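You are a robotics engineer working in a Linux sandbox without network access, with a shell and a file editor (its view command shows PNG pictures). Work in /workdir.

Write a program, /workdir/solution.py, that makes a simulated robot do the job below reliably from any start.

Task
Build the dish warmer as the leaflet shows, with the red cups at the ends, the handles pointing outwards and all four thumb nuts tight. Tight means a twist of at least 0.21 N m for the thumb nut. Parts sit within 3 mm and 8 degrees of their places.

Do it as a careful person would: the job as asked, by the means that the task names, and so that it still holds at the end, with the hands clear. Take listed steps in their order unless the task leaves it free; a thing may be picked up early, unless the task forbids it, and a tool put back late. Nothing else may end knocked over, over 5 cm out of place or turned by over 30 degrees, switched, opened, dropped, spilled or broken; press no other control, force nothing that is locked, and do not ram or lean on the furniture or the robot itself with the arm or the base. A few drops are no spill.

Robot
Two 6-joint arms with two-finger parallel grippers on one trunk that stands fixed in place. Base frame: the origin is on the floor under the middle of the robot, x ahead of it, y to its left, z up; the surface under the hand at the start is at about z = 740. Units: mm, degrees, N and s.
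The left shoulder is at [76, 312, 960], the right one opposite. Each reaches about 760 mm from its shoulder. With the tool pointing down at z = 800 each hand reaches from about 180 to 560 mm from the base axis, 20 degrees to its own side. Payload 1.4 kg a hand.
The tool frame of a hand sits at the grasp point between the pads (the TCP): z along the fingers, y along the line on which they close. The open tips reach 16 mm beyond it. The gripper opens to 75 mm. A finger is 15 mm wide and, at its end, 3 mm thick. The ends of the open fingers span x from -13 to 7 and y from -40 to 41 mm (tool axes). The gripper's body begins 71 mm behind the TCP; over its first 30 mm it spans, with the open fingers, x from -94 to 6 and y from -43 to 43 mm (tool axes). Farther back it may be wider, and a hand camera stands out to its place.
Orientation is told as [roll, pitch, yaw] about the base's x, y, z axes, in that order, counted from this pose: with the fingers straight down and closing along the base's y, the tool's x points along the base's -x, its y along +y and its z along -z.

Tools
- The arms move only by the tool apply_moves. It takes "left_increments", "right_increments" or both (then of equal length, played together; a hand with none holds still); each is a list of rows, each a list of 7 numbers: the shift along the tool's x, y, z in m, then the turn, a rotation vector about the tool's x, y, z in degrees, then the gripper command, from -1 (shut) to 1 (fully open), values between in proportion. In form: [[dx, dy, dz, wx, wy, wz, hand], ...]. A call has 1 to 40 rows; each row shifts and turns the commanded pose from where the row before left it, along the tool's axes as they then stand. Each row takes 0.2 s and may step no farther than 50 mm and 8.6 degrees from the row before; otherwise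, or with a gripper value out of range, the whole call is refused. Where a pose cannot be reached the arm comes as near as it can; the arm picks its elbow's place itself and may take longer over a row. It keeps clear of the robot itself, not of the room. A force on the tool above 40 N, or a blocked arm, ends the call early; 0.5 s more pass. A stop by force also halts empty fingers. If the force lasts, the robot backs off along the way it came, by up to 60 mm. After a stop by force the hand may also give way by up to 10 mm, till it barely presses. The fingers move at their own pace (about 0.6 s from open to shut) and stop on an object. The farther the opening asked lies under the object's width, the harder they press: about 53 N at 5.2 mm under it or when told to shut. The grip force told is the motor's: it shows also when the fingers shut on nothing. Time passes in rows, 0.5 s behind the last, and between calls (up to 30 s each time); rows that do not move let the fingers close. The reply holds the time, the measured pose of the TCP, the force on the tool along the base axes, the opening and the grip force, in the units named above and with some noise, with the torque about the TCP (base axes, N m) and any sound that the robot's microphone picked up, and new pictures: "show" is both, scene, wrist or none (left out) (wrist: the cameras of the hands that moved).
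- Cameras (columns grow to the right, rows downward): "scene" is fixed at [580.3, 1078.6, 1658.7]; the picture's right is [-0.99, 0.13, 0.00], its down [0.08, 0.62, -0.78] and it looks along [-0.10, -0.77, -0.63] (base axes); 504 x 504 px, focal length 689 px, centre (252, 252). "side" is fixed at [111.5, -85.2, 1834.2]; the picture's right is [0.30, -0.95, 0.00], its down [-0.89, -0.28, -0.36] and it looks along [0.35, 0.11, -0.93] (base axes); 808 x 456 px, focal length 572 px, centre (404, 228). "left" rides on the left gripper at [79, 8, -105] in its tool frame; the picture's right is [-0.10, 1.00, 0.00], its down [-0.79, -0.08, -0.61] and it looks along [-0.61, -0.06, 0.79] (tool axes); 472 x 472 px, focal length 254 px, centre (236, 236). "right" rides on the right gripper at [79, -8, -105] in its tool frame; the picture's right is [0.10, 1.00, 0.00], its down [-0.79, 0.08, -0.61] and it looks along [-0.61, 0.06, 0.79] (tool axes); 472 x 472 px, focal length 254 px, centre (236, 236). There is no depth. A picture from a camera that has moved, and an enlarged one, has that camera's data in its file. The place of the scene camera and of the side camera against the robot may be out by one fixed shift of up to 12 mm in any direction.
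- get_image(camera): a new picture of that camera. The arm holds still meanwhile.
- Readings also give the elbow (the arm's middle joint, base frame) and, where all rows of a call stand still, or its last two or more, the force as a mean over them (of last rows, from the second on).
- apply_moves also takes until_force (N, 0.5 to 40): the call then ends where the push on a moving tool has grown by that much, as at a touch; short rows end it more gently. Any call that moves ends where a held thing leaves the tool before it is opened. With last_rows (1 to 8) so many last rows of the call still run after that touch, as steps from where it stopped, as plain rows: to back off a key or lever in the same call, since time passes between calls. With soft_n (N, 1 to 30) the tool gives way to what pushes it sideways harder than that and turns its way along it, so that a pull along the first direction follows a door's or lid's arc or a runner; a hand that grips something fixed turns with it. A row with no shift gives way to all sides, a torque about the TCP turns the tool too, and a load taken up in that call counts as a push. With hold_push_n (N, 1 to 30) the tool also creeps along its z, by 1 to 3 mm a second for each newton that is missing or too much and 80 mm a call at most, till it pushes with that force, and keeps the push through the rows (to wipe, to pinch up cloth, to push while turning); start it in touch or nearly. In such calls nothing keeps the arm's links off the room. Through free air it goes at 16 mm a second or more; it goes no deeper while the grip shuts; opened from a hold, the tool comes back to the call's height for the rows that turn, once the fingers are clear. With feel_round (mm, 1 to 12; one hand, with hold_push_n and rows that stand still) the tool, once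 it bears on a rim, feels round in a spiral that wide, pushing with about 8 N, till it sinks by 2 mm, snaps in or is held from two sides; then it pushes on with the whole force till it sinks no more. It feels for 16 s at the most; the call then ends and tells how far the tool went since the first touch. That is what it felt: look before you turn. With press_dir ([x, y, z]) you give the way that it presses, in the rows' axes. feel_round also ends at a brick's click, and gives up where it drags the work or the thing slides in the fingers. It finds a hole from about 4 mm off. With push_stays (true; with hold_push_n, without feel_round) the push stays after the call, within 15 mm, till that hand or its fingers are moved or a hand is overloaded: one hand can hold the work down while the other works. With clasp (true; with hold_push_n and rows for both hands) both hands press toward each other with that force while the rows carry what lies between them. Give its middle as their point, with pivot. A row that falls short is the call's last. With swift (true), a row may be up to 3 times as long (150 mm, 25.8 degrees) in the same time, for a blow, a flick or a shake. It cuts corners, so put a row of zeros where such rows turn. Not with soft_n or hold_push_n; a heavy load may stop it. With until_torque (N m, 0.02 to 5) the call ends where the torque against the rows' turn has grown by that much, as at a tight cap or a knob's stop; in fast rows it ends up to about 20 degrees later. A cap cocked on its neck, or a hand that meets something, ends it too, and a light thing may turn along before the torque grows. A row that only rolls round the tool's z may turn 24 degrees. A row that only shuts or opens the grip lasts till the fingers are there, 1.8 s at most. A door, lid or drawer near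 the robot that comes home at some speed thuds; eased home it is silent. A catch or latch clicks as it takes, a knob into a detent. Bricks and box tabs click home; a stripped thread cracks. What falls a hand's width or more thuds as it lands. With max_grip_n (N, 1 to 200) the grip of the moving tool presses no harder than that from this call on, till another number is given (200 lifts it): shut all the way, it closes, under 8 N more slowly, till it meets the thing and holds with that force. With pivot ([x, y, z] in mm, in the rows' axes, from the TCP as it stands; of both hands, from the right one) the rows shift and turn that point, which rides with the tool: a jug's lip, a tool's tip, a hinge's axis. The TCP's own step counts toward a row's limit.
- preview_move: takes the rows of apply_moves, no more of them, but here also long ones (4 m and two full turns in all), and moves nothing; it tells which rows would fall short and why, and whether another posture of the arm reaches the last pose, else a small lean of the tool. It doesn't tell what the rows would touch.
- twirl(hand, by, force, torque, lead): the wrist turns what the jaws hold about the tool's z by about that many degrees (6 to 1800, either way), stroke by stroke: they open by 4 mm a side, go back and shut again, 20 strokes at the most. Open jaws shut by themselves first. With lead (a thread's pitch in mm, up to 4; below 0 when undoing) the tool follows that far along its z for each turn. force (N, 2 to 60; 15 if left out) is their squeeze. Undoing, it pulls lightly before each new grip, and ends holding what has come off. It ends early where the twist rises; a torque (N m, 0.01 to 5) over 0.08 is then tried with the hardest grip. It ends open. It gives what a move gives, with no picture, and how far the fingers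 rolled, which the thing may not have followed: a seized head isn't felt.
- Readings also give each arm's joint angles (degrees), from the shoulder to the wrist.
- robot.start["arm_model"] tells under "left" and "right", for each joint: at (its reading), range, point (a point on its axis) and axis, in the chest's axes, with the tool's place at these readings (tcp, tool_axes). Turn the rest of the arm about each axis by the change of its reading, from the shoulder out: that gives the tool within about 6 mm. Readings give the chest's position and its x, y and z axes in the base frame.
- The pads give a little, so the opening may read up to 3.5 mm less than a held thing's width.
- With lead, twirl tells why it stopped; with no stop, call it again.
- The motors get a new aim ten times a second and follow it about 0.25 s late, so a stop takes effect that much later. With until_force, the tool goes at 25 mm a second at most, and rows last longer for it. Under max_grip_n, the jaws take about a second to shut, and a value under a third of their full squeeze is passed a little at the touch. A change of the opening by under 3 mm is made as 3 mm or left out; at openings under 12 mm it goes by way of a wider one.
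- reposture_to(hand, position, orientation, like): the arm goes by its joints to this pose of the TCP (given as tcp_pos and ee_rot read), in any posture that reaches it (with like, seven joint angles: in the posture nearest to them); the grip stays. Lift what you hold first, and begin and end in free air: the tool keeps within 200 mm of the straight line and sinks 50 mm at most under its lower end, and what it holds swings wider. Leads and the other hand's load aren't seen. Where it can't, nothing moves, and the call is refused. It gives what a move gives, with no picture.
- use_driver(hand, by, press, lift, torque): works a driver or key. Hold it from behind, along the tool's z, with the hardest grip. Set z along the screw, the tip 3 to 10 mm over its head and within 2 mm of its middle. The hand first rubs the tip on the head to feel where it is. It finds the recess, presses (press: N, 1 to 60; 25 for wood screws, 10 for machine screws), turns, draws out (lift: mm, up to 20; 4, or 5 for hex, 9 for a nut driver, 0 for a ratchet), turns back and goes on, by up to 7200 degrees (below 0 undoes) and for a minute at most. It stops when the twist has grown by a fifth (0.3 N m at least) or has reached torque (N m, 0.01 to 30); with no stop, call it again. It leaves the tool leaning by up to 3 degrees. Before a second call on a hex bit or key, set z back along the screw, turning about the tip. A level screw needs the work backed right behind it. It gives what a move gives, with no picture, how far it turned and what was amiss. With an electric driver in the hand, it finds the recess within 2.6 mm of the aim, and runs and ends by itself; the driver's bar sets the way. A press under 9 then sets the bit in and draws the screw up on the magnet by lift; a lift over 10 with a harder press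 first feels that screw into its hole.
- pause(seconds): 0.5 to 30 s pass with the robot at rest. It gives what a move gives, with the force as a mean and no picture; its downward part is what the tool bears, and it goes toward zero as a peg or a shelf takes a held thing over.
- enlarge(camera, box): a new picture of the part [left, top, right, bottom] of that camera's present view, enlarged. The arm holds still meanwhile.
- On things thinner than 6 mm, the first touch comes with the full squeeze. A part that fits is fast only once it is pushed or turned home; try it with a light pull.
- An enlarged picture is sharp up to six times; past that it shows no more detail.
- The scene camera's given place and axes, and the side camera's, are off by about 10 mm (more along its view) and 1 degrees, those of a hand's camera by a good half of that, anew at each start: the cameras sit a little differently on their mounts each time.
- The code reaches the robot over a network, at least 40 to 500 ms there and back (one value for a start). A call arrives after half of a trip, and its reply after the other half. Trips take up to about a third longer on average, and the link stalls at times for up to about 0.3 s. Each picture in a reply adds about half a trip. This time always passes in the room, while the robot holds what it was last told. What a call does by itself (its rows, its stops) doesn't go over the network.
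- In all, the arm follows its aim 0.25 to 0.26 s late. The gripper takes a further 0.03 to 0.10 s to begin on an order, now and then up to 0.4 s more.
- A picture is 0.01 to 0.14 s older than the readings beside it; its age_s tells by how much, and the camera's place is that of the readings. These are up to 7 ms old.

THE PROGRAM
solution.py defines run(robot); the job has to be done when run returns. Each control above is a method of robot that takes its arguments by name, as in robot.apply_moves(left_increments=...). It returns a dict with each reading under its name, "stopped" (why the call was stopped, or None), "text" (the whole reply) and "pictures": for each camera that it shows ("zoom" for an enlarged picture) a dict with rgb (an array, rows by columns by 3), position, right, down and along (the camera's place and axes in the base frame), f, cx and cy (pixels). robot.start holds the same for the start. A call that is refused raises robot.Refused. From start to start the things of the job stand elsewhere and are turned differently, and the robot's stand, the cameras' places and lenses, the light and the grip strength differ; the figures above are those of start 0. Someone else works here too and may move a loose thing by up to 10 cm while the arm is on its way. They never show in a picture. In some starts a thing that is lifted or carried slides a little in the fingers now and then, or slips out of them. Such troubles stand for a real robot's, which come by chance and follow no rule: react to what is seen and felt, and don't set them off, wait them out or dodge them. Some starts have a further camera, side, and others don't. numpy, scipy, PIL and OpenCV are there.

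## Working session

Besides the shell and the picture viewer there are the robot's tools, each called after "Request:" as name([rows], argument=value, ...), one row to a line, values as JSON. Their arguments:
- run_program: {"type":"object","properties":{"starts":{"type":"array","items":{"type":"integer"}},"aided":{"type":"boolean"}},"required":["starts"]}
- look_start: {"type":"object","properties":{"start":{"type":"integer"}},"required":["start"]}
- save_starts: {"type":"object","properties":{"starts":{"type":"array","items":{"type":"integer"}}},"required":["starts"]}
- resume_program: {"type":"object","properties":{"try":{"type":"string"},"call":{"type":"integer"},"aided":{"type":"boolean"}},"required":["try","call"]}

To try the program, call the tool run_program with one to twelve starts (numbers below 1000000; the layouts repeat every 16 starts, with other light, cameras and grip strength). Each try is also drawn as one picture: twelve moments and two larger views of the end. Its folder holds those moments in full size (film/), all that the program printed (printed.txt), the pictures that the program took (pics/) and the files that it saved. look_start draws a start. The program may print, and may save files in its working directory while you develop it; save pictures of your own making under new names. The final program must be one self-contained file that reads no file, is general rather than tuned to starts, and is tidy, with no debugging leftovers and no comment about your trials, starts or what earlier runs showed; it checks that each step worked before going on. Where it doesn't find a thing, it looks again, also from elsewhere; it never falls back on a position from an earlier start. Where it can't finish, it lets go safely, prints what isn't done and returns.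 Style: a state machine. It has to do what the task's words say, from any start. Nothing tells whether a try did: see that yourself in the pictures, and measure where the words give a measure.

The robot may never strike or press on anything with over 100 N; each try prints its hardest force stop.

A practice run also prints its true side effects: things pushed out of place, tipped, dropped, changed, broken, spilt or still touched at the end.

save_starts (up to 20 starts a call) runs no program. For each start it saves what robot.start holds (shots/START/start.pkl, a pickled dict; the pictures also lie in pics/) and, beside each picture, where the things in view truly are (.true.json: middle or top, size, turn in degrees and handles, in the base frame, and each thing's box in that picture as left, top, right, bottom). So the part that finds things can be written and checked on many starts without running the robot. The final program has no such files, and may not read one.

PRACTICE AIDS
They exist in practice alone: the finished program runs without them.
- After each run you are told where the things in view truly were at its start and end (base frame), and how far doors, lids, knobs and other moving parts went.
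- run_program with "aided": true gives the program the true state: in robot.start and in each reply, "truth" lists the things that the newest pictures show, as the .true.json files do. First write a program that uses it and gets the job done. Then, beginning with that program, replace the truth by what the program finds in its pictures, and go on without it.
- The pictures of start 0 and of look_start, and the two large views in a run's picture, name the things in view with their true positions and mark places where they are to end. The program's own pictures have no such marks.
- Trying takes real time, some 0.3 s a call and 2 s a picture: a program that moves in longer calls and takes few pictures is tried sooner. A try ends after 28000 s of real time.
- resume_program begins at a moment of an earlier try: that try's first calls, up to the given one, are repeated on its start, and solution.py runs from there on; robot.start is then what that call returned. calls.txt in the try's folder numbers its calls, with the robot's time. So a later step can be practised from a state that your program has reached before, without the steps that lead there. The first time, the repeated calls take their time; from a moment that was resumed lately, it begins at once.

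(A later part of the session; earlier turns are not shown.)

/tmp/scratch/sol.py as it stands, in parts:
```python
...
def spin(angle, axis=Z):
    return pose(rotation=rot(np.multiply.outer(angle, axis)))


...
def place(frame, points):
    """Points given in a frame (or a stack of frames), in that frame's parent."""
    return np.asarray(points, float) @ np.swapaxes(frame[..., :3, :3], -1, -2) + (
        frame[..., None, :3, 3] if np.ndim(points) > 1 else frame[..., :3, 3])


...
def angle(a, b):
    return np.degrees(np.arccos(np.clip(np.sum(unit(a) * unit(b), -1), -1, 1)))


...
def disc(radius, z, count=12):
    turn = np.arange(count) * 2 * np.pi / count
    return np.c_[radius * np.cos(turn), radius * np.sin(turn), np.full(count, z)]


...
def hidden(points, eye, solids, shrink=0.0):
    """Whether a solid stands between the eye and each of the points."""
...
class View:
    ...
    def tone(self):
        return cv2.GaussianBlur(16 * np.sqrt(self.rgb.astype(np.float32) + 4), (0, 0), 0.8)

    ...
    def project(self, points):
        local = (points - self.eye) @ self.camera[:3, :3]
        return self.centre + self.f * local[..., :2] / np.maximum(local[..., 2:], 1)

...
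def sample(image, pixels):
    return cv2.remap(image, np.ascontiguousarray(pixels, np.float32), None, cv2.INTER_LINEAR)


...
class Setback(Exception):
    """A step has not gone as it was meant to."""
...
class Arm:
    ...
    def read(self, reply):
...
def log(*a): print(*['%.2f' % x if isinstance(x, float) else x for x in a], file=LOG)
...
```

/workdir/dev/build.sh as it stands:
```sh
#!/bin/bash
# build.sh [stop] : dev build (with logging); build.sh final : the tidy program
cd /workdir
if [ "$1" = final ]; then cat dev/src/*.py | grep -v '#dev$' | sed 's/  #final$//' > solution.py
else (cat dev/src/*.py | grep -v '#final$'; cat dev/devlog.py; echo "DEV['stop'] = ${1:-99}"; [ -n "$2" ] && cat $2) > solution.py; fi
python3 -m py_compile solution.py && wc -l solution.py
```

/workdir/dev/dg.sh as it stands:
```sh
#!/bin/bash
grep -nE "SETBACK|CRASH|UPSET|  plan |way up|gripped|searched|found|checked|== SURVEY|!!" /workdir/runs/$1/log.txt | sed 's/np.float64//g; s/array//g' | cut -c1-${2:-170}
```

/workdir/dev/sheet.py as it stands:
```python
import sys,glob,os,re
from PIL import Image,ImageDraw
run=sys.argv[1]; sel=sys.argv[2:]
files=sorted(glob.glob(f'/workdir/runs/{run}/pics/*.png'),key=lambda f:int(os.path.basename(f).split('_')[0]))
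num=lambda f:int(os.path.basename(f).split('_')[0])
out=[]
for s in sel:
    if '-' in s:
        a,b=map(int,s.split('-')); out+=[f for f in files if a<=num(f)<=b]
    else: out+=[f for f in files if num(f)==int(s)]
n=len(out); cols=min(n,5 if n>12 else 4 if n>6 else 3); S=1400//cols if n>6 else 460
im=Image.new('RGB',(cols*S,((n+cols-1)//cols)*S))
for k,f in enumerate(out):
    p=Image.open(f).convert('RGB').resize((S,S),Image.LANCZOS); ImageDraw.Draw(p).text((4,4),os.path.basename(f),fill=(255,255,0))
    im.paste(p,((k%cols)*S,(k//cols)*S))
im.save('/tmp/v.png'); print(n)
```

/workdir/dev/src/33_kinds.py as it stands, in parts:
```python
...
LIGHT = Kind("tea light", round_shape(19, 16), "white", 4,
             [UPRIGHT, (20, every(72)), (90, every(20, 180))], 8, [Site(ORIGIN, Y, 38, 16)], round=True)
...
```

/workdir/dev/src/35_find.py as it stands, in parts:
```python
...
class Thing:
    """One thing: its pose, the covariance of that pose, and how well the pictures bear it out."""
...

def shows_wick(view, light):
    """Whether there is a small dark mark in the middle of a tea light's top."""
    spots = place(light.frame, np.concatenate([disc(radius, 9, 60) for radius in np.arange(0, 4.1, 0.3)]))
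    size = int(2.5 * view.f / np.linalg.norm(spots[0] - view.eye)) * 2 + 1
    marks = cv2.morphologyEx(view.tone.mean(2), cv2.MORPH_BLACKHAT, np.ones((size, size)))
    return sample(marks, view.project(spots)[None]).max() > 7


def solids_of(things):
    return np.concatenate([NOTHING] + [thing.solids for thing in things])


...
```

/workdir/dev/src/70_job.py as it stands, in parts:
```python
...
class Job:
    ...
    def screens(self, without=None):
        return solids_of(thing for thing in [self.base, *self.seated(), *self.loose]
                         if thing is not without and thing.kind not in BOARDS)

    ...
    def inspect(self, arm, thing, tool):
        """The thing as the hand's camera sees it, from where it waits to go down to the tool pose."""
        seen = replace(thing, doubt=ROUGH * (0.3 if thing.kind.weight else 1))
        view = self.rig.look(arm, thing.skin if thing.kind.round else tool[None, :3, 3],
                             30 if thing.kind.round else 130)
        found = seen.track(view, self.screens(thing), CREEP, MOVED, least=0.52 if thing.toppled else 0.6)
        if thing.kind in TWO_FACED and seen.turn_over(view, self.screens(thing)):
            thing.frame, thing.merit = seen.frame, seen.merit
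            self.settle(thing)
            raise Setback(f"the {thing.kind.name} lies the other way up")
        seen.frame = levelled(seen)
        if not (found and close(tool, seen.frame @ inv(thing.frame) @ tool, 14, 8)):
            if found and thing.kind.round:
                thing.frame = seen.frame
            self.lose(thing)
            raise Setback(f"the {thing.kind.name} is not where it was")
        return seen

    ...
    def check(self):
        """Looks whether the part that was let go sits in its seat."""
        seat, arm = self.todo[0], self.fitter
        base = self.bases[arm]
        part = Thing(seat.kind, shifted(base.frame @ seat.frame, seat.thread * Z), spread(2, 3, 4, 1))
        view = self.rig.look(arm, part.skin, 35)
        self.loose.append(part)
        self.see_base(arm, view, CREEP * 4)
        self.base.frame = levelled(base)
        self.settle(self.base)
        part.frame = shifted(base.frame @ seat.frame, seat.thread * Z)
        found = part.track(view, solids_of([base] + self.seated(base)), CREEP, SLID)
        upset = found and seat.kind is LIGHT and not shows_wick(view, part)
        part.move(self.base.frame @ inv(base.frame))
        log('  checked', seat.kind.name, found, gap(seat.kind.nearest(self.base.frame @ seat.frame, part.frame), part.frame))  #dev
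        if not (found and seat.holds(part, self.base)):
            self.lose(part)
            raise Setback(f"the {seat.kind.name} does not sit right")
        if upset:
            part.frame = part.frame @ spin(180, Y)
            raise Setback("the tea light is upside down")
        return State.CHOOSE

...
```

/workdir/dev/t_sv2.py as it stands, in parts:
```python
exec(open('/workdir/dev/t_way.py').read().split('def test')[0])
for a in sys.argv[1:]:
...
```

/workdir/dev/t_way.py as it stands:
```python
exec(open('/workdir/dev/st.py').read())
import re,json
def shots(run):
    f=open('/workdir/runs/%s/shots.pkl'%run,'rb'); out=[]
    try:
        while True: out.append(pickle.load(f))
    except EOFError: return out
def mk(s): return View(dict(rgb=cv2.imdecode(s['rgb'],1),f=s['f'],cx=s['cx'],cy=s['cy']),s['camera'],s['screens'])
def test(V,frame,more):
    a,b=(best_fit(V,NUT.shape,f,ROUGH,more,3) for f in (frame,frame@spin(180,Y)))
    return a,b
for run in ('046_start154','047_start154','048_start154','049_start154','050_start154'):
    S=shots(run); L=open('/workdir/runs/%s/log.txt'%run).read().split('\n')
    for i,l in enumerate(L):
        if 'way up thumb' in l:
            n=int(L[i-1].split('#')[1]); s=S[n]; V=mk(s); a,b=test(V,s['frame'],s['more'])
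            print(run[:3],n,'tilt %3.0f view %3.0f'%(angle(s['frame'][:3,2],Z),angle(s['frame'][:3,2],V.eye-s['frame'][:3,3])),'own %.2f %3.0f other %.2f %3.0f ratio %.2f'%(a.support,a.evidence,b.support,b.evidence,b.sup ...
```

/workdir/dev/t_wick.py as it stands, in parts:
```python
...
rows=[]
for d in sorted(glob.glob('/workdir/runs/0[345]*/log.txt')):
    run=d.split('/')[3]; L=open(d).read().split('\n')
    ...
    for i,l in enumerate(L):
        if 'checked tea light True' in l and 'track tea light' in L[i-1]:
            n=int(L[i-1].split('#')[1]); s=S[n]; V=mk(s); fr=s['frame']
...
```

View /tmp/v.png

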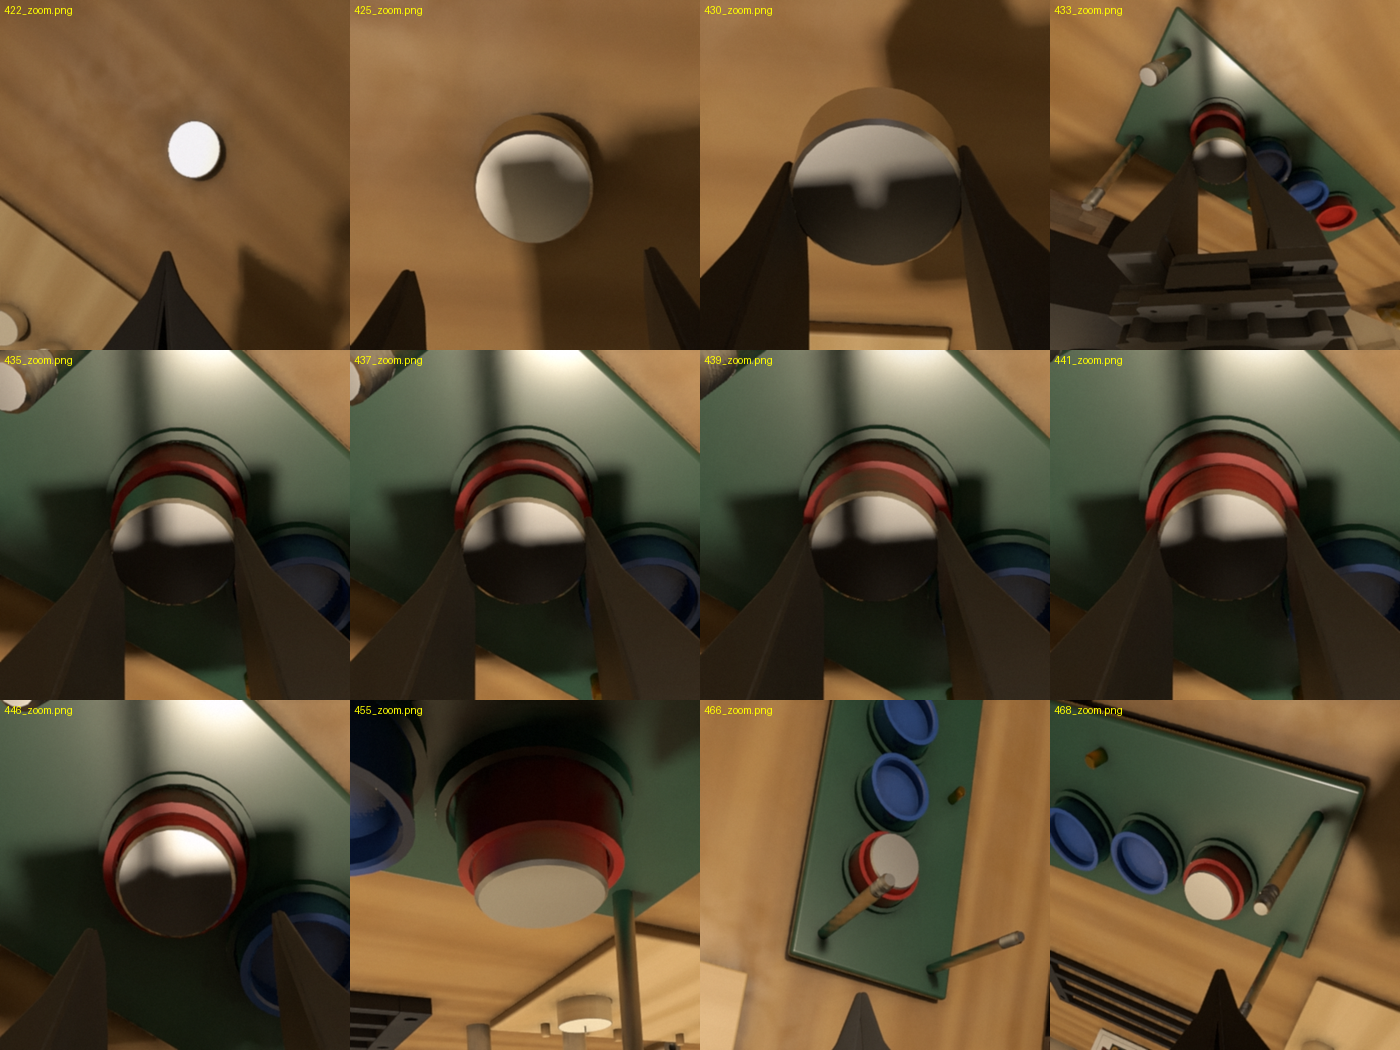

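```bash
cd /workdir && cat > dev/t_wick2.py <<'EOF'
exec(open('/workdir/dev/t_way.py').read().split('def test')[0])
def wick(view, frame):
    spots = place(frame, np.concatenate([disc(radius, 9, 60) for radius in np.arange(0, 4.1, 0.3)]))
    size = int(2.5 * view.f / np.linalg.norm(spots[0] - view.eye)) * 2 + 1
    marks = cv2.morphologyEx(view.tone.mean(2), cv2.MORPH_BLACKHAT, np.ones((size, size)))
    return sample(marks, view.project(spots)[None]).max()
rows=[]
for d in sorted(glob.glob('/workdir/runs/0[345]*/log.txt')):
    run=d.split('/')[3]; L=open(d).read().split('\n')
    if run<'034' or not any('plan tea light' in l for l in L): continue
    try: S=shots(run)
    except Exception: continue
    for i,l in enumerate(L):
        if 'plan tea light' in l:
            t=[m for m in L[i+1:i+8] if 'track tea light' in m]
            if not t or '#' not in t[0]: continue
            if float(t[0].split('sup ')[1].split()[0])<0.6: continue
            n=int(t[0].split('#')[1]); s=S[n]; V=mk(s); fr=s['frame']
            if angle(fr[:3,2],Z)>30: continue
            c=V.project(place(fr,9*Z)[None])[0].astype(int); h=int(26*V.f/np.linalg.norm(V.eye-fr[:3,3]))
            im=cv2.resize(cv2.copyMakeBorder(V.rgb,200,200,200,200,0)[c[1]-h+200:c[1]+h+200,c[0]-h+200:c[0]+h+200],(230,230),interpolation=cv2.INTER_CUBIC)
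            rows.append((float(wick(V,fr)),run,n,angle(fr[:3,2],V.eye-fr[:3,3]),V.f/np.linalg.norm(V.eye-fr[:3,3]),im))
rows.sort(key=lambda r:r[0]); print(len(rows), np.percentile([r[0] for r in rows],[0,1,5,25,50,75,100]))
ims=[]
for r in rows[:18]:
    print('%.1f %s #%d view %.0f px/mm %.1f'%r[:5]); im=r[5].copy(); cv2.putText(im,'%.1f %s'%r[:2],(5,20),0,.6,(255,0,255),2); ims.append(im)
cv2.imwrite('/tmp/v.png',np.vstack([np.hstack(ims[k:k+6]) for k in range(0,18,6)])[...,::-1])
EOF
python3 dev/t_wick2.py
```

```text
224 [ 1.18  2.76 29.1  40.79 50.86 59.08 82.65]
1.2 052_start1 #141 view 25 px/mm 3.9
1.4 053_start1 #0 view 25 px/mm 3.9
2.5 043_start147 #108 view 52 px/mm 4.4
3.5 039_start99 #108 view 52 px/mm 4.2
5.6 039_start99 #105 view 49 px/mm 3.5
6.2 043_start147 #105 view 48 px/mm 3.5
7.6 041_start131 #116 view 46 px/mm 4.0
18.0 040_start111 #88 view 35 px/mm 3.8
23.9 052_start1 #155 view 24 px/mm 3.9
27.0 039_start102 #73 view 24 px/mm 3.8
27.5 039_start97 #72 view 28 px/mm 3.8
29.1 041_start119 #99 view 24 px/mm 3.9
29.2 041_start134 #107 view 26 px/mm 3.7
29.5 036_start43 #95 view 36 px/mm 4.3
29.9 041_start134 #75 view 23 px/mm 3.8
30.0 040_start111 #78 view 24 px/mm 3.7
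30.5 052_start1 #159 view 23 px/mm 3.9
31.0 039_start99 #111 view 25 px/mm 4.0
```

View /tmp/v.png

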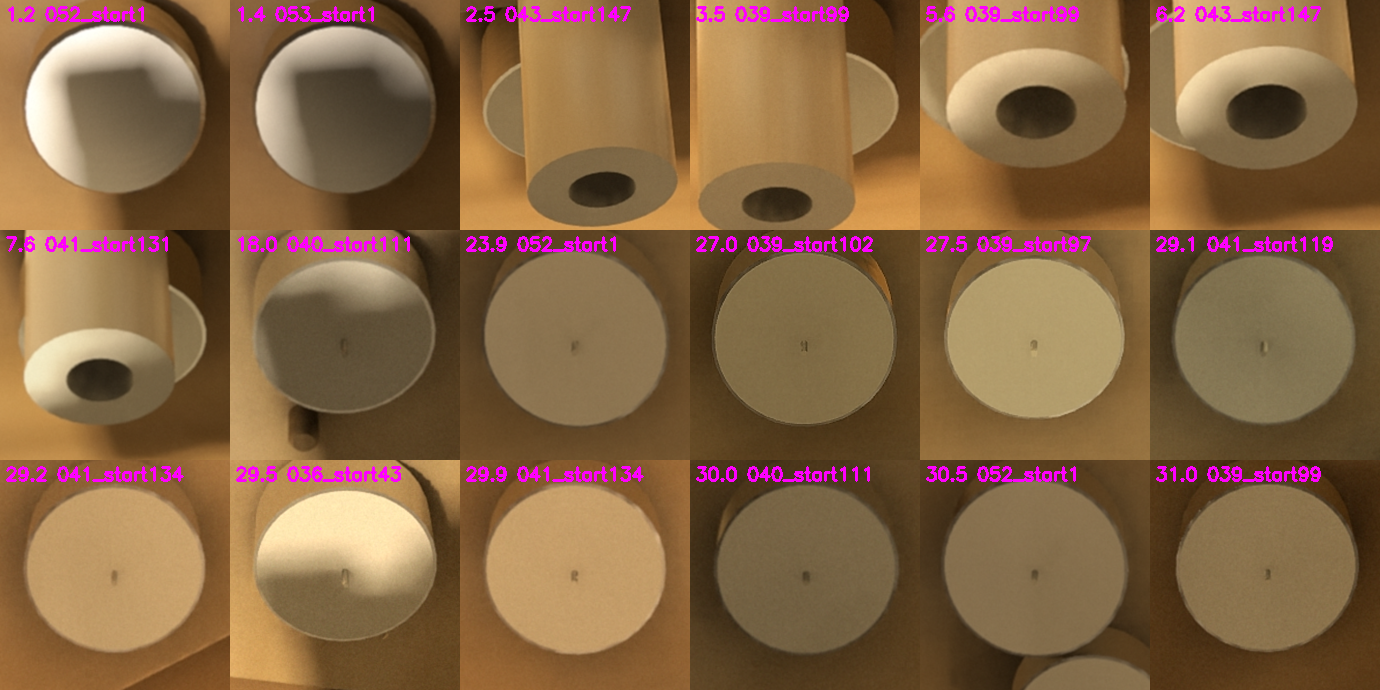

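```bash
cd /workdir && sed -e "s/if 'plan tea light' in l:/if 'gripped' in l and l.strip().endswith(' 38'):/" -e "s/if angle(fr\[:3,2\],Z)>30: continue/pass/" dev/t_wick2.py > dev/t_wick3.py && python3 dev/t_wick3.py; grep -n "def righted" -A14 dev/src/*; grep -n "def nearest" -A14 dev/src/*; grep -n "def plan_down" -A25 dev/src/*; sed -n 60,90p dev/src/33_kinds.py
```

```text
210 [ 11.16  11.94  18.21  30.    42.06  60.43 148.49]
11.2 041_start130 #91 view 37 px/mm 5.0
11.3 053_start1 #1 view 31 px/mm 5.8
11.7 052_start1 #142 view 31 px/mm 5.8
14.2 039_start99 #94 view 27 px/mm 5.5
14.5 039_start100 #85 view 30 px/mm 5.6
15.4 041_start140 #133 view 31 px/mm 5.9
15.7 052_start1 #137 view 86 px/mm 6.0
15.9 040_start111 #79 view 33 px/mm 5.4
15.9 052_start1 #160 view 31 px/mm 5.8
17.4 043_start146 #103 view 25 px/mm 5.0
18.0 041_start131 #74 view 33 px/mm 5.3
18.4 041_start144 #99 view 32 px/mm 5.8
18.8 043_start153 #64 view 34 px/mm 5.0
19.0 039_start99 #112 view 36 px/mm 5.7
19.2 052_start1 #172 view 32 px/mm 5.9
19.2 043_start151 #105 view 33 px/mm 5.6
19.4 036_start38 #70 view 31 px/mm 5.7
19.6 041_start119 #100 view 33 px/mm 5.6
dev/src/33_kinds.py:32:    def righted(self, frame):
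dev/src/33_kinds.py-33-        """The pose into which it rocks back if it is set down leaning."""
dev/src/33_kinds.py-34-        if angle(frame[:3, 2], Z) < 45:
dev/src/33_kinds.py-35-            frame = pose(frame[:3, 3], rot(swing(frame[:3, 2], Z)) @ frame[:3, :3])
dev/src/33_kinds.py-36-        return self.on_table(frame)
dev/src/33_kinds.py-37-
dev/src/33_kinds.py-38-    def resting(self):
dev/src/33_kinds.py-39-        """Its resting poses over the origin of the table."""
dev/src/33_kinds.py-40-        for tilt, headings in self.rests:
dev/src/33_kinds.py-41-            yield from spin(np.array(headings, float)) @ self.on_table(spin(tilt, X))
dev/src/33_kinds.py-42-
dev/src/33_kinds.py-43-    def alike(self, frame):
dev/src/33_kinds.py-44-        """The poses in which it looks as in this one."""
dev/src/33_kinds.py-45-        frames = frame[None]
dev/src/33_kinds.py-46-        if self.round:
dev/src/33_kinds.py:52:    def nearest(self, goal, frame):
dev/src/33_kinds.py-53-        """Of the poses in which it looks as in the goal, the one least turned from the frame."""
dev/src/33_kinds.py-54-        goals = [goal] if self.mirror is None else [goal, goal @ spin(180, self.mirror)]
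dev/src/33_kinds.py-55-        if self.round:
dev/src/33_kinds.py-56-            goals = [pose(g[:3, 3], rot(swing(frame[:3, 2], g[:3, 2])) @ frame[:3, :3]) for g in goals]
dev/src/33_kinds.py-57-        return min(goals, key=lambda g: np.linalg.norm(gap(frame, g)[3:]))
dev/src/33_kinds.py-58-
dev/src/33_kinds.py-59-
dev/src/33_kinds.py-60-def every(step, end=360):
dev/src/33_kinds.py-61-    return np.arange(0.0, end, step)
dev/src/33_kinds.py-62-
dev/src/33_kinds.py-63-
dev/src/33_kinds.py-64-UPRIGHT = (0, [0])
dev/src/33_kinds.py-65-BASE = Kind("base", base_shape(), "green", 1, [(0, every(6))], 0.5, weight=22.0, sites=[
dev/src/33_kinds.py-66-    Site(rod + 86 * Z, axis, 8, 0) for rod in RODS for axis in disc(1, 0, 18)[:9]])
dev/src/60_plan.py:221:def plan_down(arm, solids):
dev/src/60_plan.py-222-    """The safest way to set down what the hand holds, as it holds it."""
dev/src/60_plan.py-223-    kind, grasp = arm.load.kind, inv(arm.load.frame) @ arm.tool
dev/src/60_plan.py-224-    frames = np.concatenate([kind.alike(frame) for frame in stagings(arm.load, solids, arm.tool[:3, 3])])
dev/src/60_plan.py-225-    risk = risks_of(arm, frames @ grasp, arm.opening + LOOSE, solids, (3, 25))
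dev/src/60_plan.py-226-    best = (risk + angle(frames[:, :3, 2], Z) / 1000).argmin()
dev/src/60_plan.py-227-    return Plan(risk[best], arm, arm.load, arm.opening, arm.tool, frames[best] @ grasp, frames[best])
dev/src/60_plan.py-228-
dev/src/60_plan.py-229-
dev/src/60_plan.py-230-def arc_over(arm, nut, press=0.0):
dev/src/60_plan.py-231-    """Postures a degree apart in which the hand holds a nut from above, in the way that it tightens."""
dev/src/60_plan.py-232-    joints = arm.joints_for(pose(nut + (13.5 - press) * Z, rot(np.outer(every(1), Z)) @ DOWN))
dev/src/60_plan.py-233-    joints = joints[np.argsort(joints[:, 5])]
dev/src/60_plan.py-234-    return max(np.split(joints, np.flatnonzero(arm.room(joints) <= 0)), key=len)[1:]
dev/src/60_plan.py-235-
dev/src/60_plan.py-236-
dev/src/60_plan.py-237-def underside(thing):
dev/src/60_plan.py-238-    """Points all over the bottom of the box round a thing, in its frame."""
dev/src/60_plan.py-239-    low, high = thing.kind.shape.skin.min(0), thing.kind.shape.skin.max(0)
dev/src/60_plan.py-240-    return np.array([(x, y, low[2]) for x in np.linspace(low[0], high[0], 23)
dev/src/60_plan.py-241-                     for y in np.linspace(low[1], high[1], 9)])
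dev/src/60_plan.py-242-
dev/src/60_plan.py-243-
dev/src/60_plan.py-244-def between(start, end, count):
dev/src/60_plan.py-245-    return nudged(start, np.outer(np.linspace(0, 1, count), gap(start, end)))
dev/src/60_plan.py-246-
def every(step, end=360):
    return np.arange(0.0, end, step)


UPRIGHT = (0, [0])
BASE = Kind("base", base_shape(), "green", 1, [(0, every(6))], 0.5, weight=22.0, sites=[
    Site(rod + 86 * Z, axis, 8, 0) for rod in RODS for axis in disc(1, 0, 18)[:9]])
RED_CUP, BLUE_CUP = (
    Kind(colour + " cup", round_shape(23.5, 20, (20.6, 0)), colour, 2,
         [UPRIGHT, (15, every(72)), (90, every(20))], 8, [Site(ORIGIN, Y, 47, 20)], round=True)
    for colour in ("red", "blue"))
LIGHT = Kind("tea light", round_shape(19, 16), "white", 4,
             [UPRIGHT, (20, every(72)), (90, every(20, 180))], 8, [Site(ORIGIN, Y, 38, 16)], round=True)
SNUFFER = Kind("snuffer", snuffer_shape(), "brass", 1, [UPRIGHT, (90, every(24))], 8,
               [Site(-6 * Z, Y, 24, 12)], round=True, stands=(0, 20, 90))
PILLAR = Kind("pillar", round_shape(10, 55, (4.5, 4.5)), "white", 4, [UPRIGHT, (90, every(15, 180))],
              5, [Site(ORIGIN, Y, 20, 55), Site(ORIGIN, Z, 55, 0)], round=True, mirror=Y, stands=(0, 90))
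GRID = Kind("grid", grid_shape(), "black", 1, [(0, every(4, 180))], 1, mirror=Z, weight=2.0, sites=[
    Site(np.array([x, y, 0]), X, 22, 12) for x in (-145, 145) for y in (-37.5, 0, 37.5)])
HANDLE = Kind("handle", handle_shape(), "brown", 2, [(0, every(9))], 4, [
    Site(ORIGIN, X, 22, 10), Site(np.array([44.2, 0, 3]), X, 15.5, 16),
    Site(np.array([24, 32, 0]), Y, 10, 10), Site(np.array([24, -32, 0]), Y, 10, 10)])
NUT = Kind("thumb nut", nut_shape(), "brass", 4, [UPRIGHT, (40, every(45)), (90, every(24))], 8,
           [Site(2.5 * Z, Y, 27.6, 9)], round=True)
BOARDS = [Kind("board", board_shape(length, pegs), "pale", 1, [(0, every(4, 33) - 16)], 0.5)
          for length, pegs in ((280, [(69, y, 0) for y in (-105, -35, 35, 105)]), (240, [(11, -96, 0)]))]
PARTS = [RED_CUP, BLUE_CUP, LIGHT, SNUFFER, PILLAR, GRID, HANDLE, NUT]
TWO_FACED = [RED_CUP, BLUE_CUP, NUT]    # from afar, these look much the same either way up


@dataclass(eq=False)
```

View /tmp/v.png

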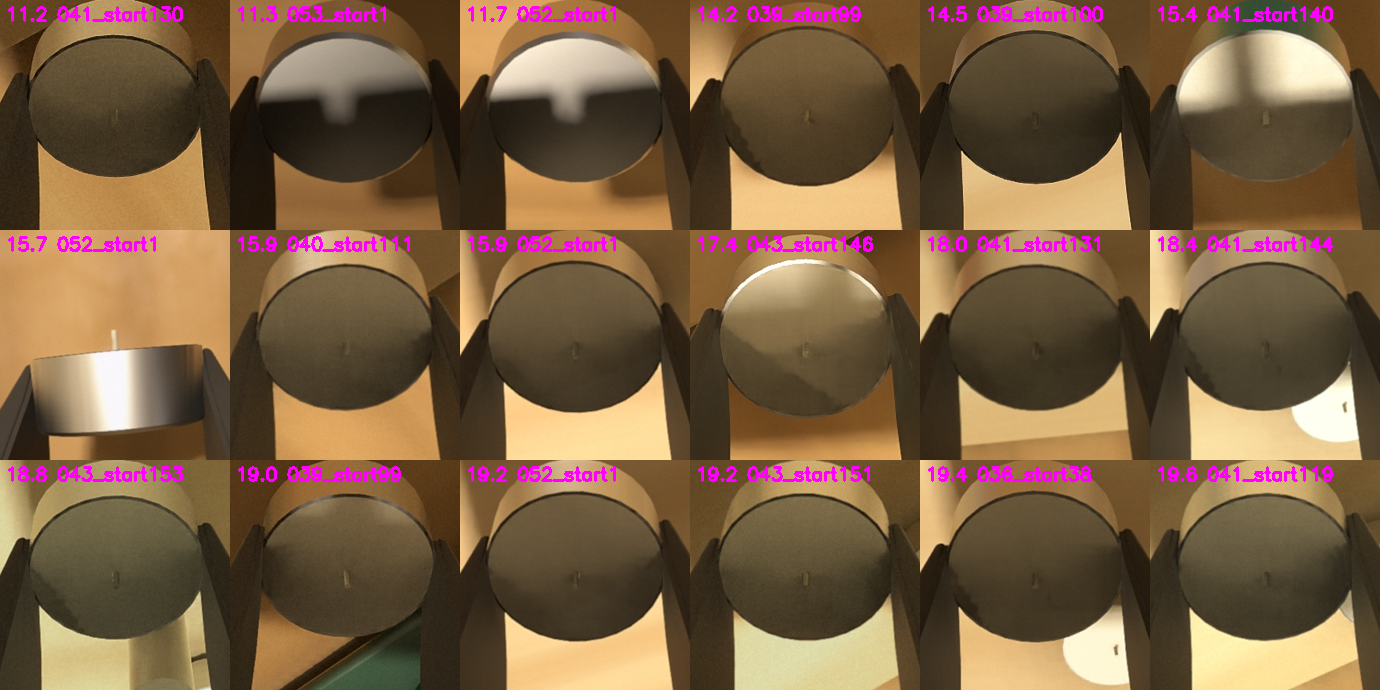

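```bash
cd /workdir && python3 - <<'EOF'
import re
p='dev/src/35_find.py'; s=open(p).read()
a=s.index('def shows_wick'); b=s.index('def solids_of')
s=s[:a]+'''def wick_belies(view, light, screens):
    """Whether the wick, or the lack of one on a face in plain view, shows a tea light the other way up."""
    slant = angle(light.frame[:3, 2], view.eye - light.frame[:3, 3])
    face = light.frame if slant < 90 else light.frame @ spin(180, Y)
    if 55 < slant < 125 or hidden(place(face, disc(14, 9, 12)), view.eye, screens).any():
        return False
    spots = place(face, np.concatenate([disc(radius, 9, 60) for radius in np.arange(0, 4.1, 0.3)]))
    size = int(2.5 * view.f / np.linalg.norm(spots[0] - view.eye)) * 2 + 1
    marks = cv2.morphologyEx(view.tone.mean(2), cv2.MORPH_BLACKHAT, np.ones((size, size)))
    log('    wick', slant, sample(marks, view.project(spots)[None]).max())  #dev
    return (sample(marks, view.project(spots)[None]).max() > 9) != (slant < 90)


'''+s[b:]
open(p,'w').write(s)
p='dev/src/70_job.py'; s=open(p).read()
s=s.replace('''        upset = found and seat.kind is LIGHT and not shows_wick(view, part)
''','')
s=s.replace('''        if upset:
            part.frame = part.frame @ spin(180, Y)
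            raise Setback("the tea light is upside down")
''','')
s=s.replace('''            raise Setback(f"the {thing.kind.name} lies the other way up")
''','''            raise Setback(f"the {thing.kind.name} lies the other way up")
        if found and thing.kind is LIGHT and wick_belies(view, seen, self.screens(thing)):
            thing.frame = thing.frame @ spin(180, Y)
            raise Setback("the tea light lies the other way up")
''')
open(p,'w').write(s)
EOF
grep -n "def hidden" -A12 dev/src/*; grep -n "def disc" -A6 dev/src/*
cat > dev/t_wick4.py <<'EOF'
exec(open('/workdir/dev/t_way.py').read().split('def test')[0])
log=lambda *a:None
n_=0
for d in sorted(glob.glob('/workdir/runs/0[345]*/log.txt')):
    run=d.split('/')[3]; L=open(d).read().split('\n')
    if run<'034' or not any('plan tea light' in l for l in L): continue
    try: S=shots(run)
    except Exception: continue
    for i,l in enumerate(L):
        if 'plan tea light' in l:
            t=[m for m in L[i+1:i+8] if 'track tea light' in m]
            if not t or '#' not in t[0]: continue
            if float(t[0].split('sup ')[1].split()[0])<0.6: continue
            n=int(t[0].split('#')[1]); s=S[n]; V=mk(s); fr=s['frame']; n_+=1
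            if wick_belies(V,Thing(LIGHT,fr),s['more']): print(run,n,angle(fr[:3,2],Z))
print(n_)
EOF
dev/build.sh 5; python3 dev/t_wick4.py; cat dev/resume.txt
```

```text
dev/src/20_shape.py:43:def hidden(points, eye, solids, shrink=0.0):
dev/src/20_shape.py-44-    """Whether a solid stands between the eye and each of the points."""
dev/src/20_shape.py-45-    if not len(solids) or not len(points):
dev/src/20_shape.py-46-        return np.zeros(len(points), bool)
dev/src/20_shape.py-47-    ends = solids @ np.c_[np.vstack([eye, corners(points.min(0), points.max(0))]), np.ones(9)].T
dev/src/20_shape.py-48-    planes = solids[~(ends > 0).all(2).any(1)].reshape(-1, 4)
dev/src/20_shape.py-49-    if not len(planes):
dev/src/20_shape.py-50-        return np.zeros(len(points), bool)
dev/src/20_shape.py-51-    at_point = (points @ planes[:, :3].T + planes[:, 3] + shrink).reshape(len(points), -1, PLANES)
dev/src/20_shape.py-52-    slope = (planes[:, :3] @ eye + planes[:, 3] + shrink).reshape(-1, PLANES) - at_point
dev/src/20_shape.py-53-    cut = -at_point / np.where(slope == 0, 1e-9, slope)
dev/src/20_shape.py-54-    enter = np.where(slope < 0, cut, 0).max(-1)
dev/src/20_shape.py-55-    leave = np.where(slope >= 0, cut, 1).min(-1)
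dev/src/20_shape.py:19:def disc(radius, z, count=12):
dev/src/20_shape.py-20-    turn = np.arange(count) * 2 * np.pi / count
dev/src/20_shape.py-21-    return np.c_[radius * np.cos(turn), radius * np.sin(turn), np.full(count, z)]
dev/src/20_shape.py-22-
dev/src/20_shape.py-23-
dev/src/20_shape.py-24-def clearance(points, radii, solids, enough, floor=TABLE):
dev/src/20_shape.py-25-    """How far each ball stays from the solids and the table, counted up to enough."""
2566 solution.py
052_start1 141 3.254640096557123
053_start1 0 3.3840587002644957
226
/workdir/runs/052_start1/state0374.pkl
```

Request:
resume_program(try="052_start1", call=374)

```text
start 1: the program ran to its end; ended at 851 s after 28 calls; force stops 0; side effects: none; picture: runs/054_start1/film.png
truly, at the start (base frame, mm): warmer base middle [498.0, -50.0, 792.0], turned -90.0 degrees; top grid middle [637.0, -71.0, 746.0], turned -91.0 degrees; candle cup middle [365.0, 329.0, 750.0], turned -114.0 degrees; tea light middle [536.0, 390.0, 756.0], turned -90.0 degrees; candle cup middle [447.0, 405.0, 758.0], turned -127.0 degrees; tea light middle [532.0, 333.0, 756.0], turned -167.0 degrees; candle cup middle [387.0, 163.0, 750.0], turned 140.0 degrees; tea light middle [536.0, 250.0, 756.0], turned -90.0 degrees; candle cup middle [446.0, 253.0, 758.0], turned -149.0 degrees; tea light middle [536.0, 180.0, 756.0], turned -90.0 degrees; china pillar middle [627.0, 435.0, 767.0], turned -24.0 degrees; china pillar middle [667.0, 356.0, 749.0], turned 97.0 degrees; china pillar middle [642.0, 143.0, 767.0], turned -110.0 degrees; china pillar middle [606.0, 214.0, 775.0], turned 4.0 degrees; wooden handle middle [558.0, -285.0, 756.0], turned -90.0 degrees; wooden handle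 middle [626.0, -447.0, 756.0], turned 92.0 degrees
truly, at the end (base frame, mm): warmer base middle [347.0, -39.0, 792.0], turned -90.0 degrees; top grid middle [637.0, -71.0, 746.0], turned -91.0 degrees; candle cup middle [359.0, -128.0, 764.0], turned -93.0 degrees; tea light middle [536.0, 390.0, 756.0], turned -90.0 degrees; candle cup middle [360.0, -68.0, 764.0], turned 71.0 degrees; tea light middle [358.0, 51.0, 774.0], turned -84.0 degrees; candle cup middle [359.0, -8.0, 764.0], turned -68.0 degrees; tea light middle [306.0, 386.0, 748.0], turned -136.0 degrees; candle cup middle [358.0, 52.0, 764.0], turned 110.0 degrees; tea light middle [536.0, 180.0, 756.0], turned -90.0 degrees; china pillar middle [627.0, 435.0, 767.0], turned -24.0 degrees; china pillar middle [667.0, 356.0, 749.0], turned 97.0 degrees; china pillar middle [642.0, 143.0, 767.0], turned -110.0 degrees; china pillar middle [606.0, 214.0, 775.0], turned 4.0 degrees; wooden handle middle [558.0, -285.0, 756.0], turned -90.0 degrees; wooden handle middle [626.0, -447.0, 756.0], turned 92.0 degrees
Not done: tea light, tea light, tea light, snuffer, pillar, pillar, pillar, pillar, grid, handle, handle, thumb nut, thumb nut, thumb nut, thumb nut
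```

```bash
cd /workdir; sed 's/np.float64//g; s/array//g' runs/054_start1/log.txt | cut -c1-190 | head -60; python3 dev/sheet.py 054_start1 0-999
```

```text
== CHOOSE call 374 t 0 cpu 0.42
  plan tea light left 0.15 direct [313. 385. 748.] lean 0/0 put [367.  48. 793.]
== PICK call 374 t 0 cpu 1.12
    left 6 free miss [-1.73  2.17  0.66 -0.02  0.2   0.28] lead [ 0.74 -1.25  0.72 -1.08  0.83  0.58] F [4.9, 3.3, -0.8] w 52.10
    track tea light sup 0.82 seen 1.00 ev 74 [ 2.63  2.45 -4.05 -2.1   2.58  0.02] #0
    wick 24.49 1.3853192
SETBACK the tea light lies the other way up
== RECOVER call 377 t 803.90 cpu 1.20
    left 7 touch miss [-0.75 -1.16  0.22 -0.    0.   -0.1 ] lead [-0.18 -0.92 -1.33  0.7   0.    0.08] F [0.1, 0.4, -3.7] w 59.90
== CHOOSE call 382 t 812.30 cpu 1.22
  plan tea light left 0.15 direct [545. 333. 756.] lean 0/0 put [367.  48. 793.]
== PICK call 382 t 812.30 cpu 1.87
    left 15 free miss [ 0.79 -0.    2.48 -0.1  -0.03  0.11] lead [ 0.28  1.14 -0.33  0.07  0.1   0.88] F [-10.7, 0.2, -0.4] w 52.10
    track tea light sup 0.73 seen 1.00 ev 65 [-5.84 -2.79 -3.99  1.77 -1.41 -0.02] #1
    wick 24.09 17.429478
    left 5 free miss [ 0.27  3.34  1.17  0.19 -0.06  0.45] lead [ 0.57  1.28  0.9  -0.94  0.68 -0.69] F [1.3, 1.4, 2.8] w 52.10
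    left 2 touch miss [ 0.43  1.76  1.68 -0.32 -0.21  0.04] lead [ 0.57  1.57  0.57 -0.73 -0.56  0.51] F [-0.1, 0.5, 2.4] w 52.10
    left 1 touch miss [ 1.09  2.89  2.36 -0.14 -0.33  0.34] lead [ 0.64  1.54 -0.14 -0.77  1.   -0.85] F [-2.8, 1.4, 1.7] w 52.10
    left 1 touch miss [ 0.13  2.05  1.42  0.16 -0.26  0.35] lead [ 0.43  1.57  0.42 -0.54  0.7  -0.64] F [0.1, 1.5, 3.0] w 52.10
    gripped [36.5] 38
    left 6 free miss [ 1.44 -0.25  1.2  -0.11 -0.09 -0.  ] lead [ 0.01 -2.17 -0.41  0.33  0.11 -0.01] F [-0.1, 1.0, -4.2] w 36.50
    track tea light sup 0.90 seen 0.80 ev 67 [-0.62  1.    1.93  0.28  0.36 -0.01] #2
    in hand [ 0.41 -0.25 15.51] [ 0.    0.01 -1.  ]
== FIT call 392 t 831.30 cpu 2.17
    left 18 free miss [-0.7   0.58 -3.24 -0.02  0.29  0.28] lead [ 0.34  0.91 -1.46 -0.36  0.19 -0.63] F [-5.9, 4.8, -0.6] w 36.50
    track tea light sup 0.82 seen 0.79 ev 60 [-0.22 -0.23 -0.55  0.49 -0.02  0.05] #3
    in hand [ 0.57 -0.37 15.65] [ 0.    0.01 -1.  ]
    track base sup 0.62 seen 0.78 ev 382 [-2.68  1.62 -1.64 -0.14  0.14  0.11] #4
    offset [ 1.47  1.29 33.47] tilt 0.44
    lowest 1
    left 3 free miss [ 1.72  0.24 -0.22  0.23 -0.17  0.4 ] lead [ 0.33  0.94  1.12 -0.94  0.59 -0.49] F [1.1, 0.9, 2.1] w 36.50
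    track tea light sup 0.82 seen 0.79 ev 61 [ 0.27 -0.21 -0.62  0.8  -0.24  0.03] #5
    in hand [ 0.45 -0.45 15.9 ] [ 0. -0. -1.]
    track base sup 0.67 seen 0.23 ev 223 [ 0.88 -0.09  0.31 -0.27 -0.6   0.32] #6
    offset [-0.14  1.99 14.26] tilt 0.83
    left 8 touch miss [ 0.5  -0.13  2.25 -0.07  0.11  0.11] lead [-0.16  1.3   1.07 -1.29 -0.75  0.82] F [0.2, -1.2, 4.7] w 36.50
    track tea light sup 0.85 seen 0.54 ev 43 [-0.32  0.19  0.32 -0.35  0.26 -0.01] #7
    in hand [ 0.54 -0.41 15.9 ] [ 0.  0. -1.]
    track base sup 0.63 seen 0.19 ev 173 [ 1.18  0.31  0.14 -0.43 -0.4   0.3 ] #8
    offset [0.69 0.06 1.44] tilt 0.22
    left 4 free miss [ 1.64 -0.76  0.18 -0.12 -0.08  0.1 ] lead [ 0.08 -2.05 -0.62  0.6   0.05  0.02] F [0.2, 0.4, -3.8] w 46.40
== CHECK call 401 t 849.80 cpu 3.05
    track base sup 0.67 seen 0.27 ev 266 [ 0.97  0.15  0.31 -0.12 -0.44  0.51] #9
    track tea light sup 0.92 seen 0.76 ev 61 [-1.02 -0.11  1.76  0.69  0.65 -0.01] #10
  checked tea light True [-0.9  -0.17  1.58  0.6   0.49  0.  ]
== CHOOSE call 402 t 849.80 cpu 3.35
== CHOOSE call 402 t 849.80 cpu 3.36
8
```

View /tmp/v.png

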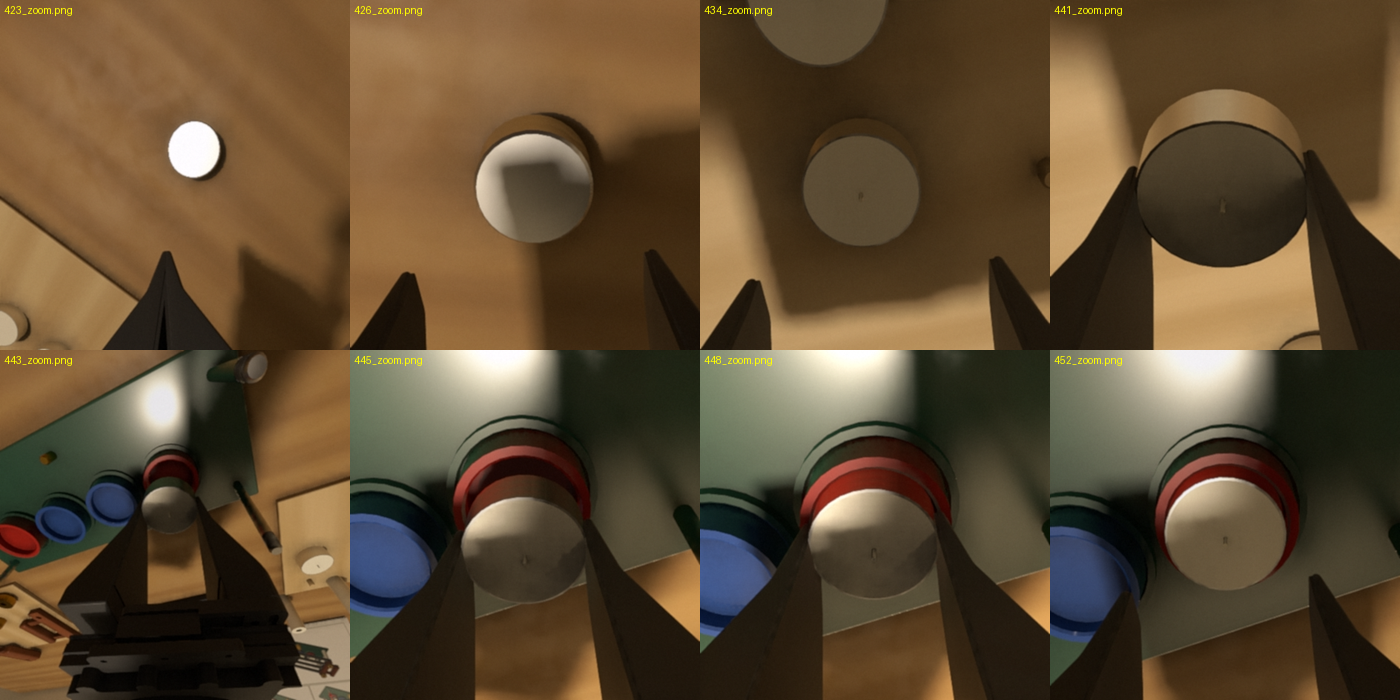

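```bash
cd /workdir && ls runs/054_start1/*.pkl; echo /workdir/runs/054_start1/state0402.pkl > dev/resume.txt; dev/build.sh 8
```

```text
runs/054_start1/moves.pkl
runs/054_start1/shots.pkl
runs/054_start1/state0374.pkl
runs/054_start1/state0382.pkl
runs/054_start1/state0392.pkl
runs/054_start1/state0402.pkl
2566 solution.py
```

Request:
resume_program(try="054_start1", call=402)

```text
start 1: the program ran to its end; ended at 1112 s after 116 calls; force stops 0; side effects: none; picture: runs/055_start1/film.png
truly, at the start (base frame, mm): warmer base middle [498.0, -50.0, 792.0], turned -90.0 degrees; top grid middle [637.0, -71.0, 746.0], turned -91.0 degrees; candle cup middle [365.0, 329.0, 750.0], turned -114.0 degrees; tea light middle [536.0, 390.0, 756.0], turned -90.0 degrees; candle cup middle [447.0, 405.0, 758.0], turned -127.0 degrees; tea light middle [532.0, 333.0, 756.0], turned -167.0 degrees; candle cup middle [387.0, 163.0, 750.0], turned 140.0 degrees; tea light middle [536.0, 250.0, 756.0], turned -90.0 degrees; candle cup middle [446.0, 253.0, 758.0], turned -149.0 degrees; tea light middle [536.0, 180.0, 756.0], turned -90.0 degrees; china pillar middle [627.0, 435.0, 767.0], turned -24.0 degrees; china pillar middle [667.0, 356.0, 749.0], turned 97.0 degrees; china pillar middle [642.0, 143.0, 767.0], turned -110.0 degrees; china pillar middle [606.0, 214.0, 775.0], turned 4.0 degrees; wooden handle middle [558.0, -285.0, 756.0], turned -90.0 degrees; wooden handle middle [626.0, -447.0, 756.0], turned 92.0 degrees
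truly, at the end (base frame, mm): warmer base middle [347.0, -39.0, 792.0], turned -90.0 degrees; top grid middle [637.0, -71.0, 746.0], turned -91.0 degrees; candle cup middle [360.0, -129.0, 764.0], turned -93.0 degrees; tea light middle [359.0, -8.0, 774.0], turned -140.0 degrees; candle cup middle [359.0, -68.0, 764.0], turned 69.0 degrees; tea light middle [358.0, 51.0, 774.0], turned -84.0 degrees; candle cup middle [359.0, -8.0, 764.0], turned -70.0 degrees; tea light middle [360.0, -130.0, 774.0], turned -167.0 degrees; candle cup middle [358.0, 52.0, 764.0], turned 110.0 degrees; tea light middle [359.0, -67.0, 774.0], turned -121.0 degrees; china pillar middle [627.0, 435.0, 767.0], turned -24.0 degrees; china pillar middle [667.0, 356.0, 749.0], turned 97.0 degrees; china pillar middle [642.0, 143.0, 767.0], turned -110.0 degrees; china pillar middle [606.0, 214.0, 775.0], turned 4.0 degrees; wooden handle middle [558.0, -285.0, 756.0], turned -90.0 degrees; wooden handle middle [626.0, -447.0, 756.0], turned 92.0 degrees
Not done: snuffer, pillar, pillar, pillar, pillar, grid, handle, handle, thumb nut, thumb nut, thumb nut, thumb nut
```

```bash
cd /workdir; dev/dg.sh 055_start1; grep -n wick runs/055_start1/log.txt; ls runs/055_start1/pics/*.png | wc -l; python3 - <<'EOF'
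import glob,os,subprocess
f=sorted(int(os.path.basename(x).split('_')[0]) for x in glob.glob('/workdir/runs/055_start1/pics/*.png'))
subprocess.run(['python3','dev/sheet.py','055_start1','%d-%d'%(f[-15],f[-1])])
EOF
```

```text
2:  plan tea light left 0.16 direct [549. 390. 756.] lean 0/0 put [365. -10. 793.]
9:    gripped [36.2] 38
46:  checked tea light True [ 0.45  0.43  0.63  0.88  0.04 -0.  ]
49:  plan tea light left 0.17 direct [548. 178. 756.] lean 0/0 put [365. -70. 793.]
57:    gripped [36.2] 38
84:  checked tea light True [-0.37  0.78 -0.61  0.37  0.33  0.  ]
87:  plan tea light left 0.48 relay [313. 385. 748.] lean 37/53 put [480. -48. 766.]
101:SETBACK the fingers do not get down round the tea light
108:  searched tea light [((0.61), ([315., 389., 746.]), 1)]
111:  searched tea light [((0.64), ([316., 388., 746.]), 178)]
114:  searched tea light [((0.68), ([316., 387., 746.]), 178)]
117:  searched tea light [((0.67), ([315., 388., 747.]), 178)]
119:  plan tea light left 0.63 relay [315. 388. 748.] lean 38/54 put [ 478. -123.  766.]
126:    gripped [36.2] 38
136:  plan tea light right 0.42 relay [ 483. -134.  758.] lean 37/24 put [ 478. -131.  767.]
145:    gripped [36.2] 38
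155:  plan tea light right 0.14 direct [ 477. -137.  748.] lean 0/0 put [ 365. -130.  793.]
162:    gripped [36.5] 38
187:  checked tea light True [-0.04 -0.83 -0.87 -1.45  1.23 -0.  ]
6:    wick 23.97 38.89448
53:    wick 25.03 30.912193
91:    wick 172.55 0.9017883
123:    wick 171.06 2.3703022
141:    wick 35.09 26.857862
159:    wick 21.90 30.223965
32
15
```

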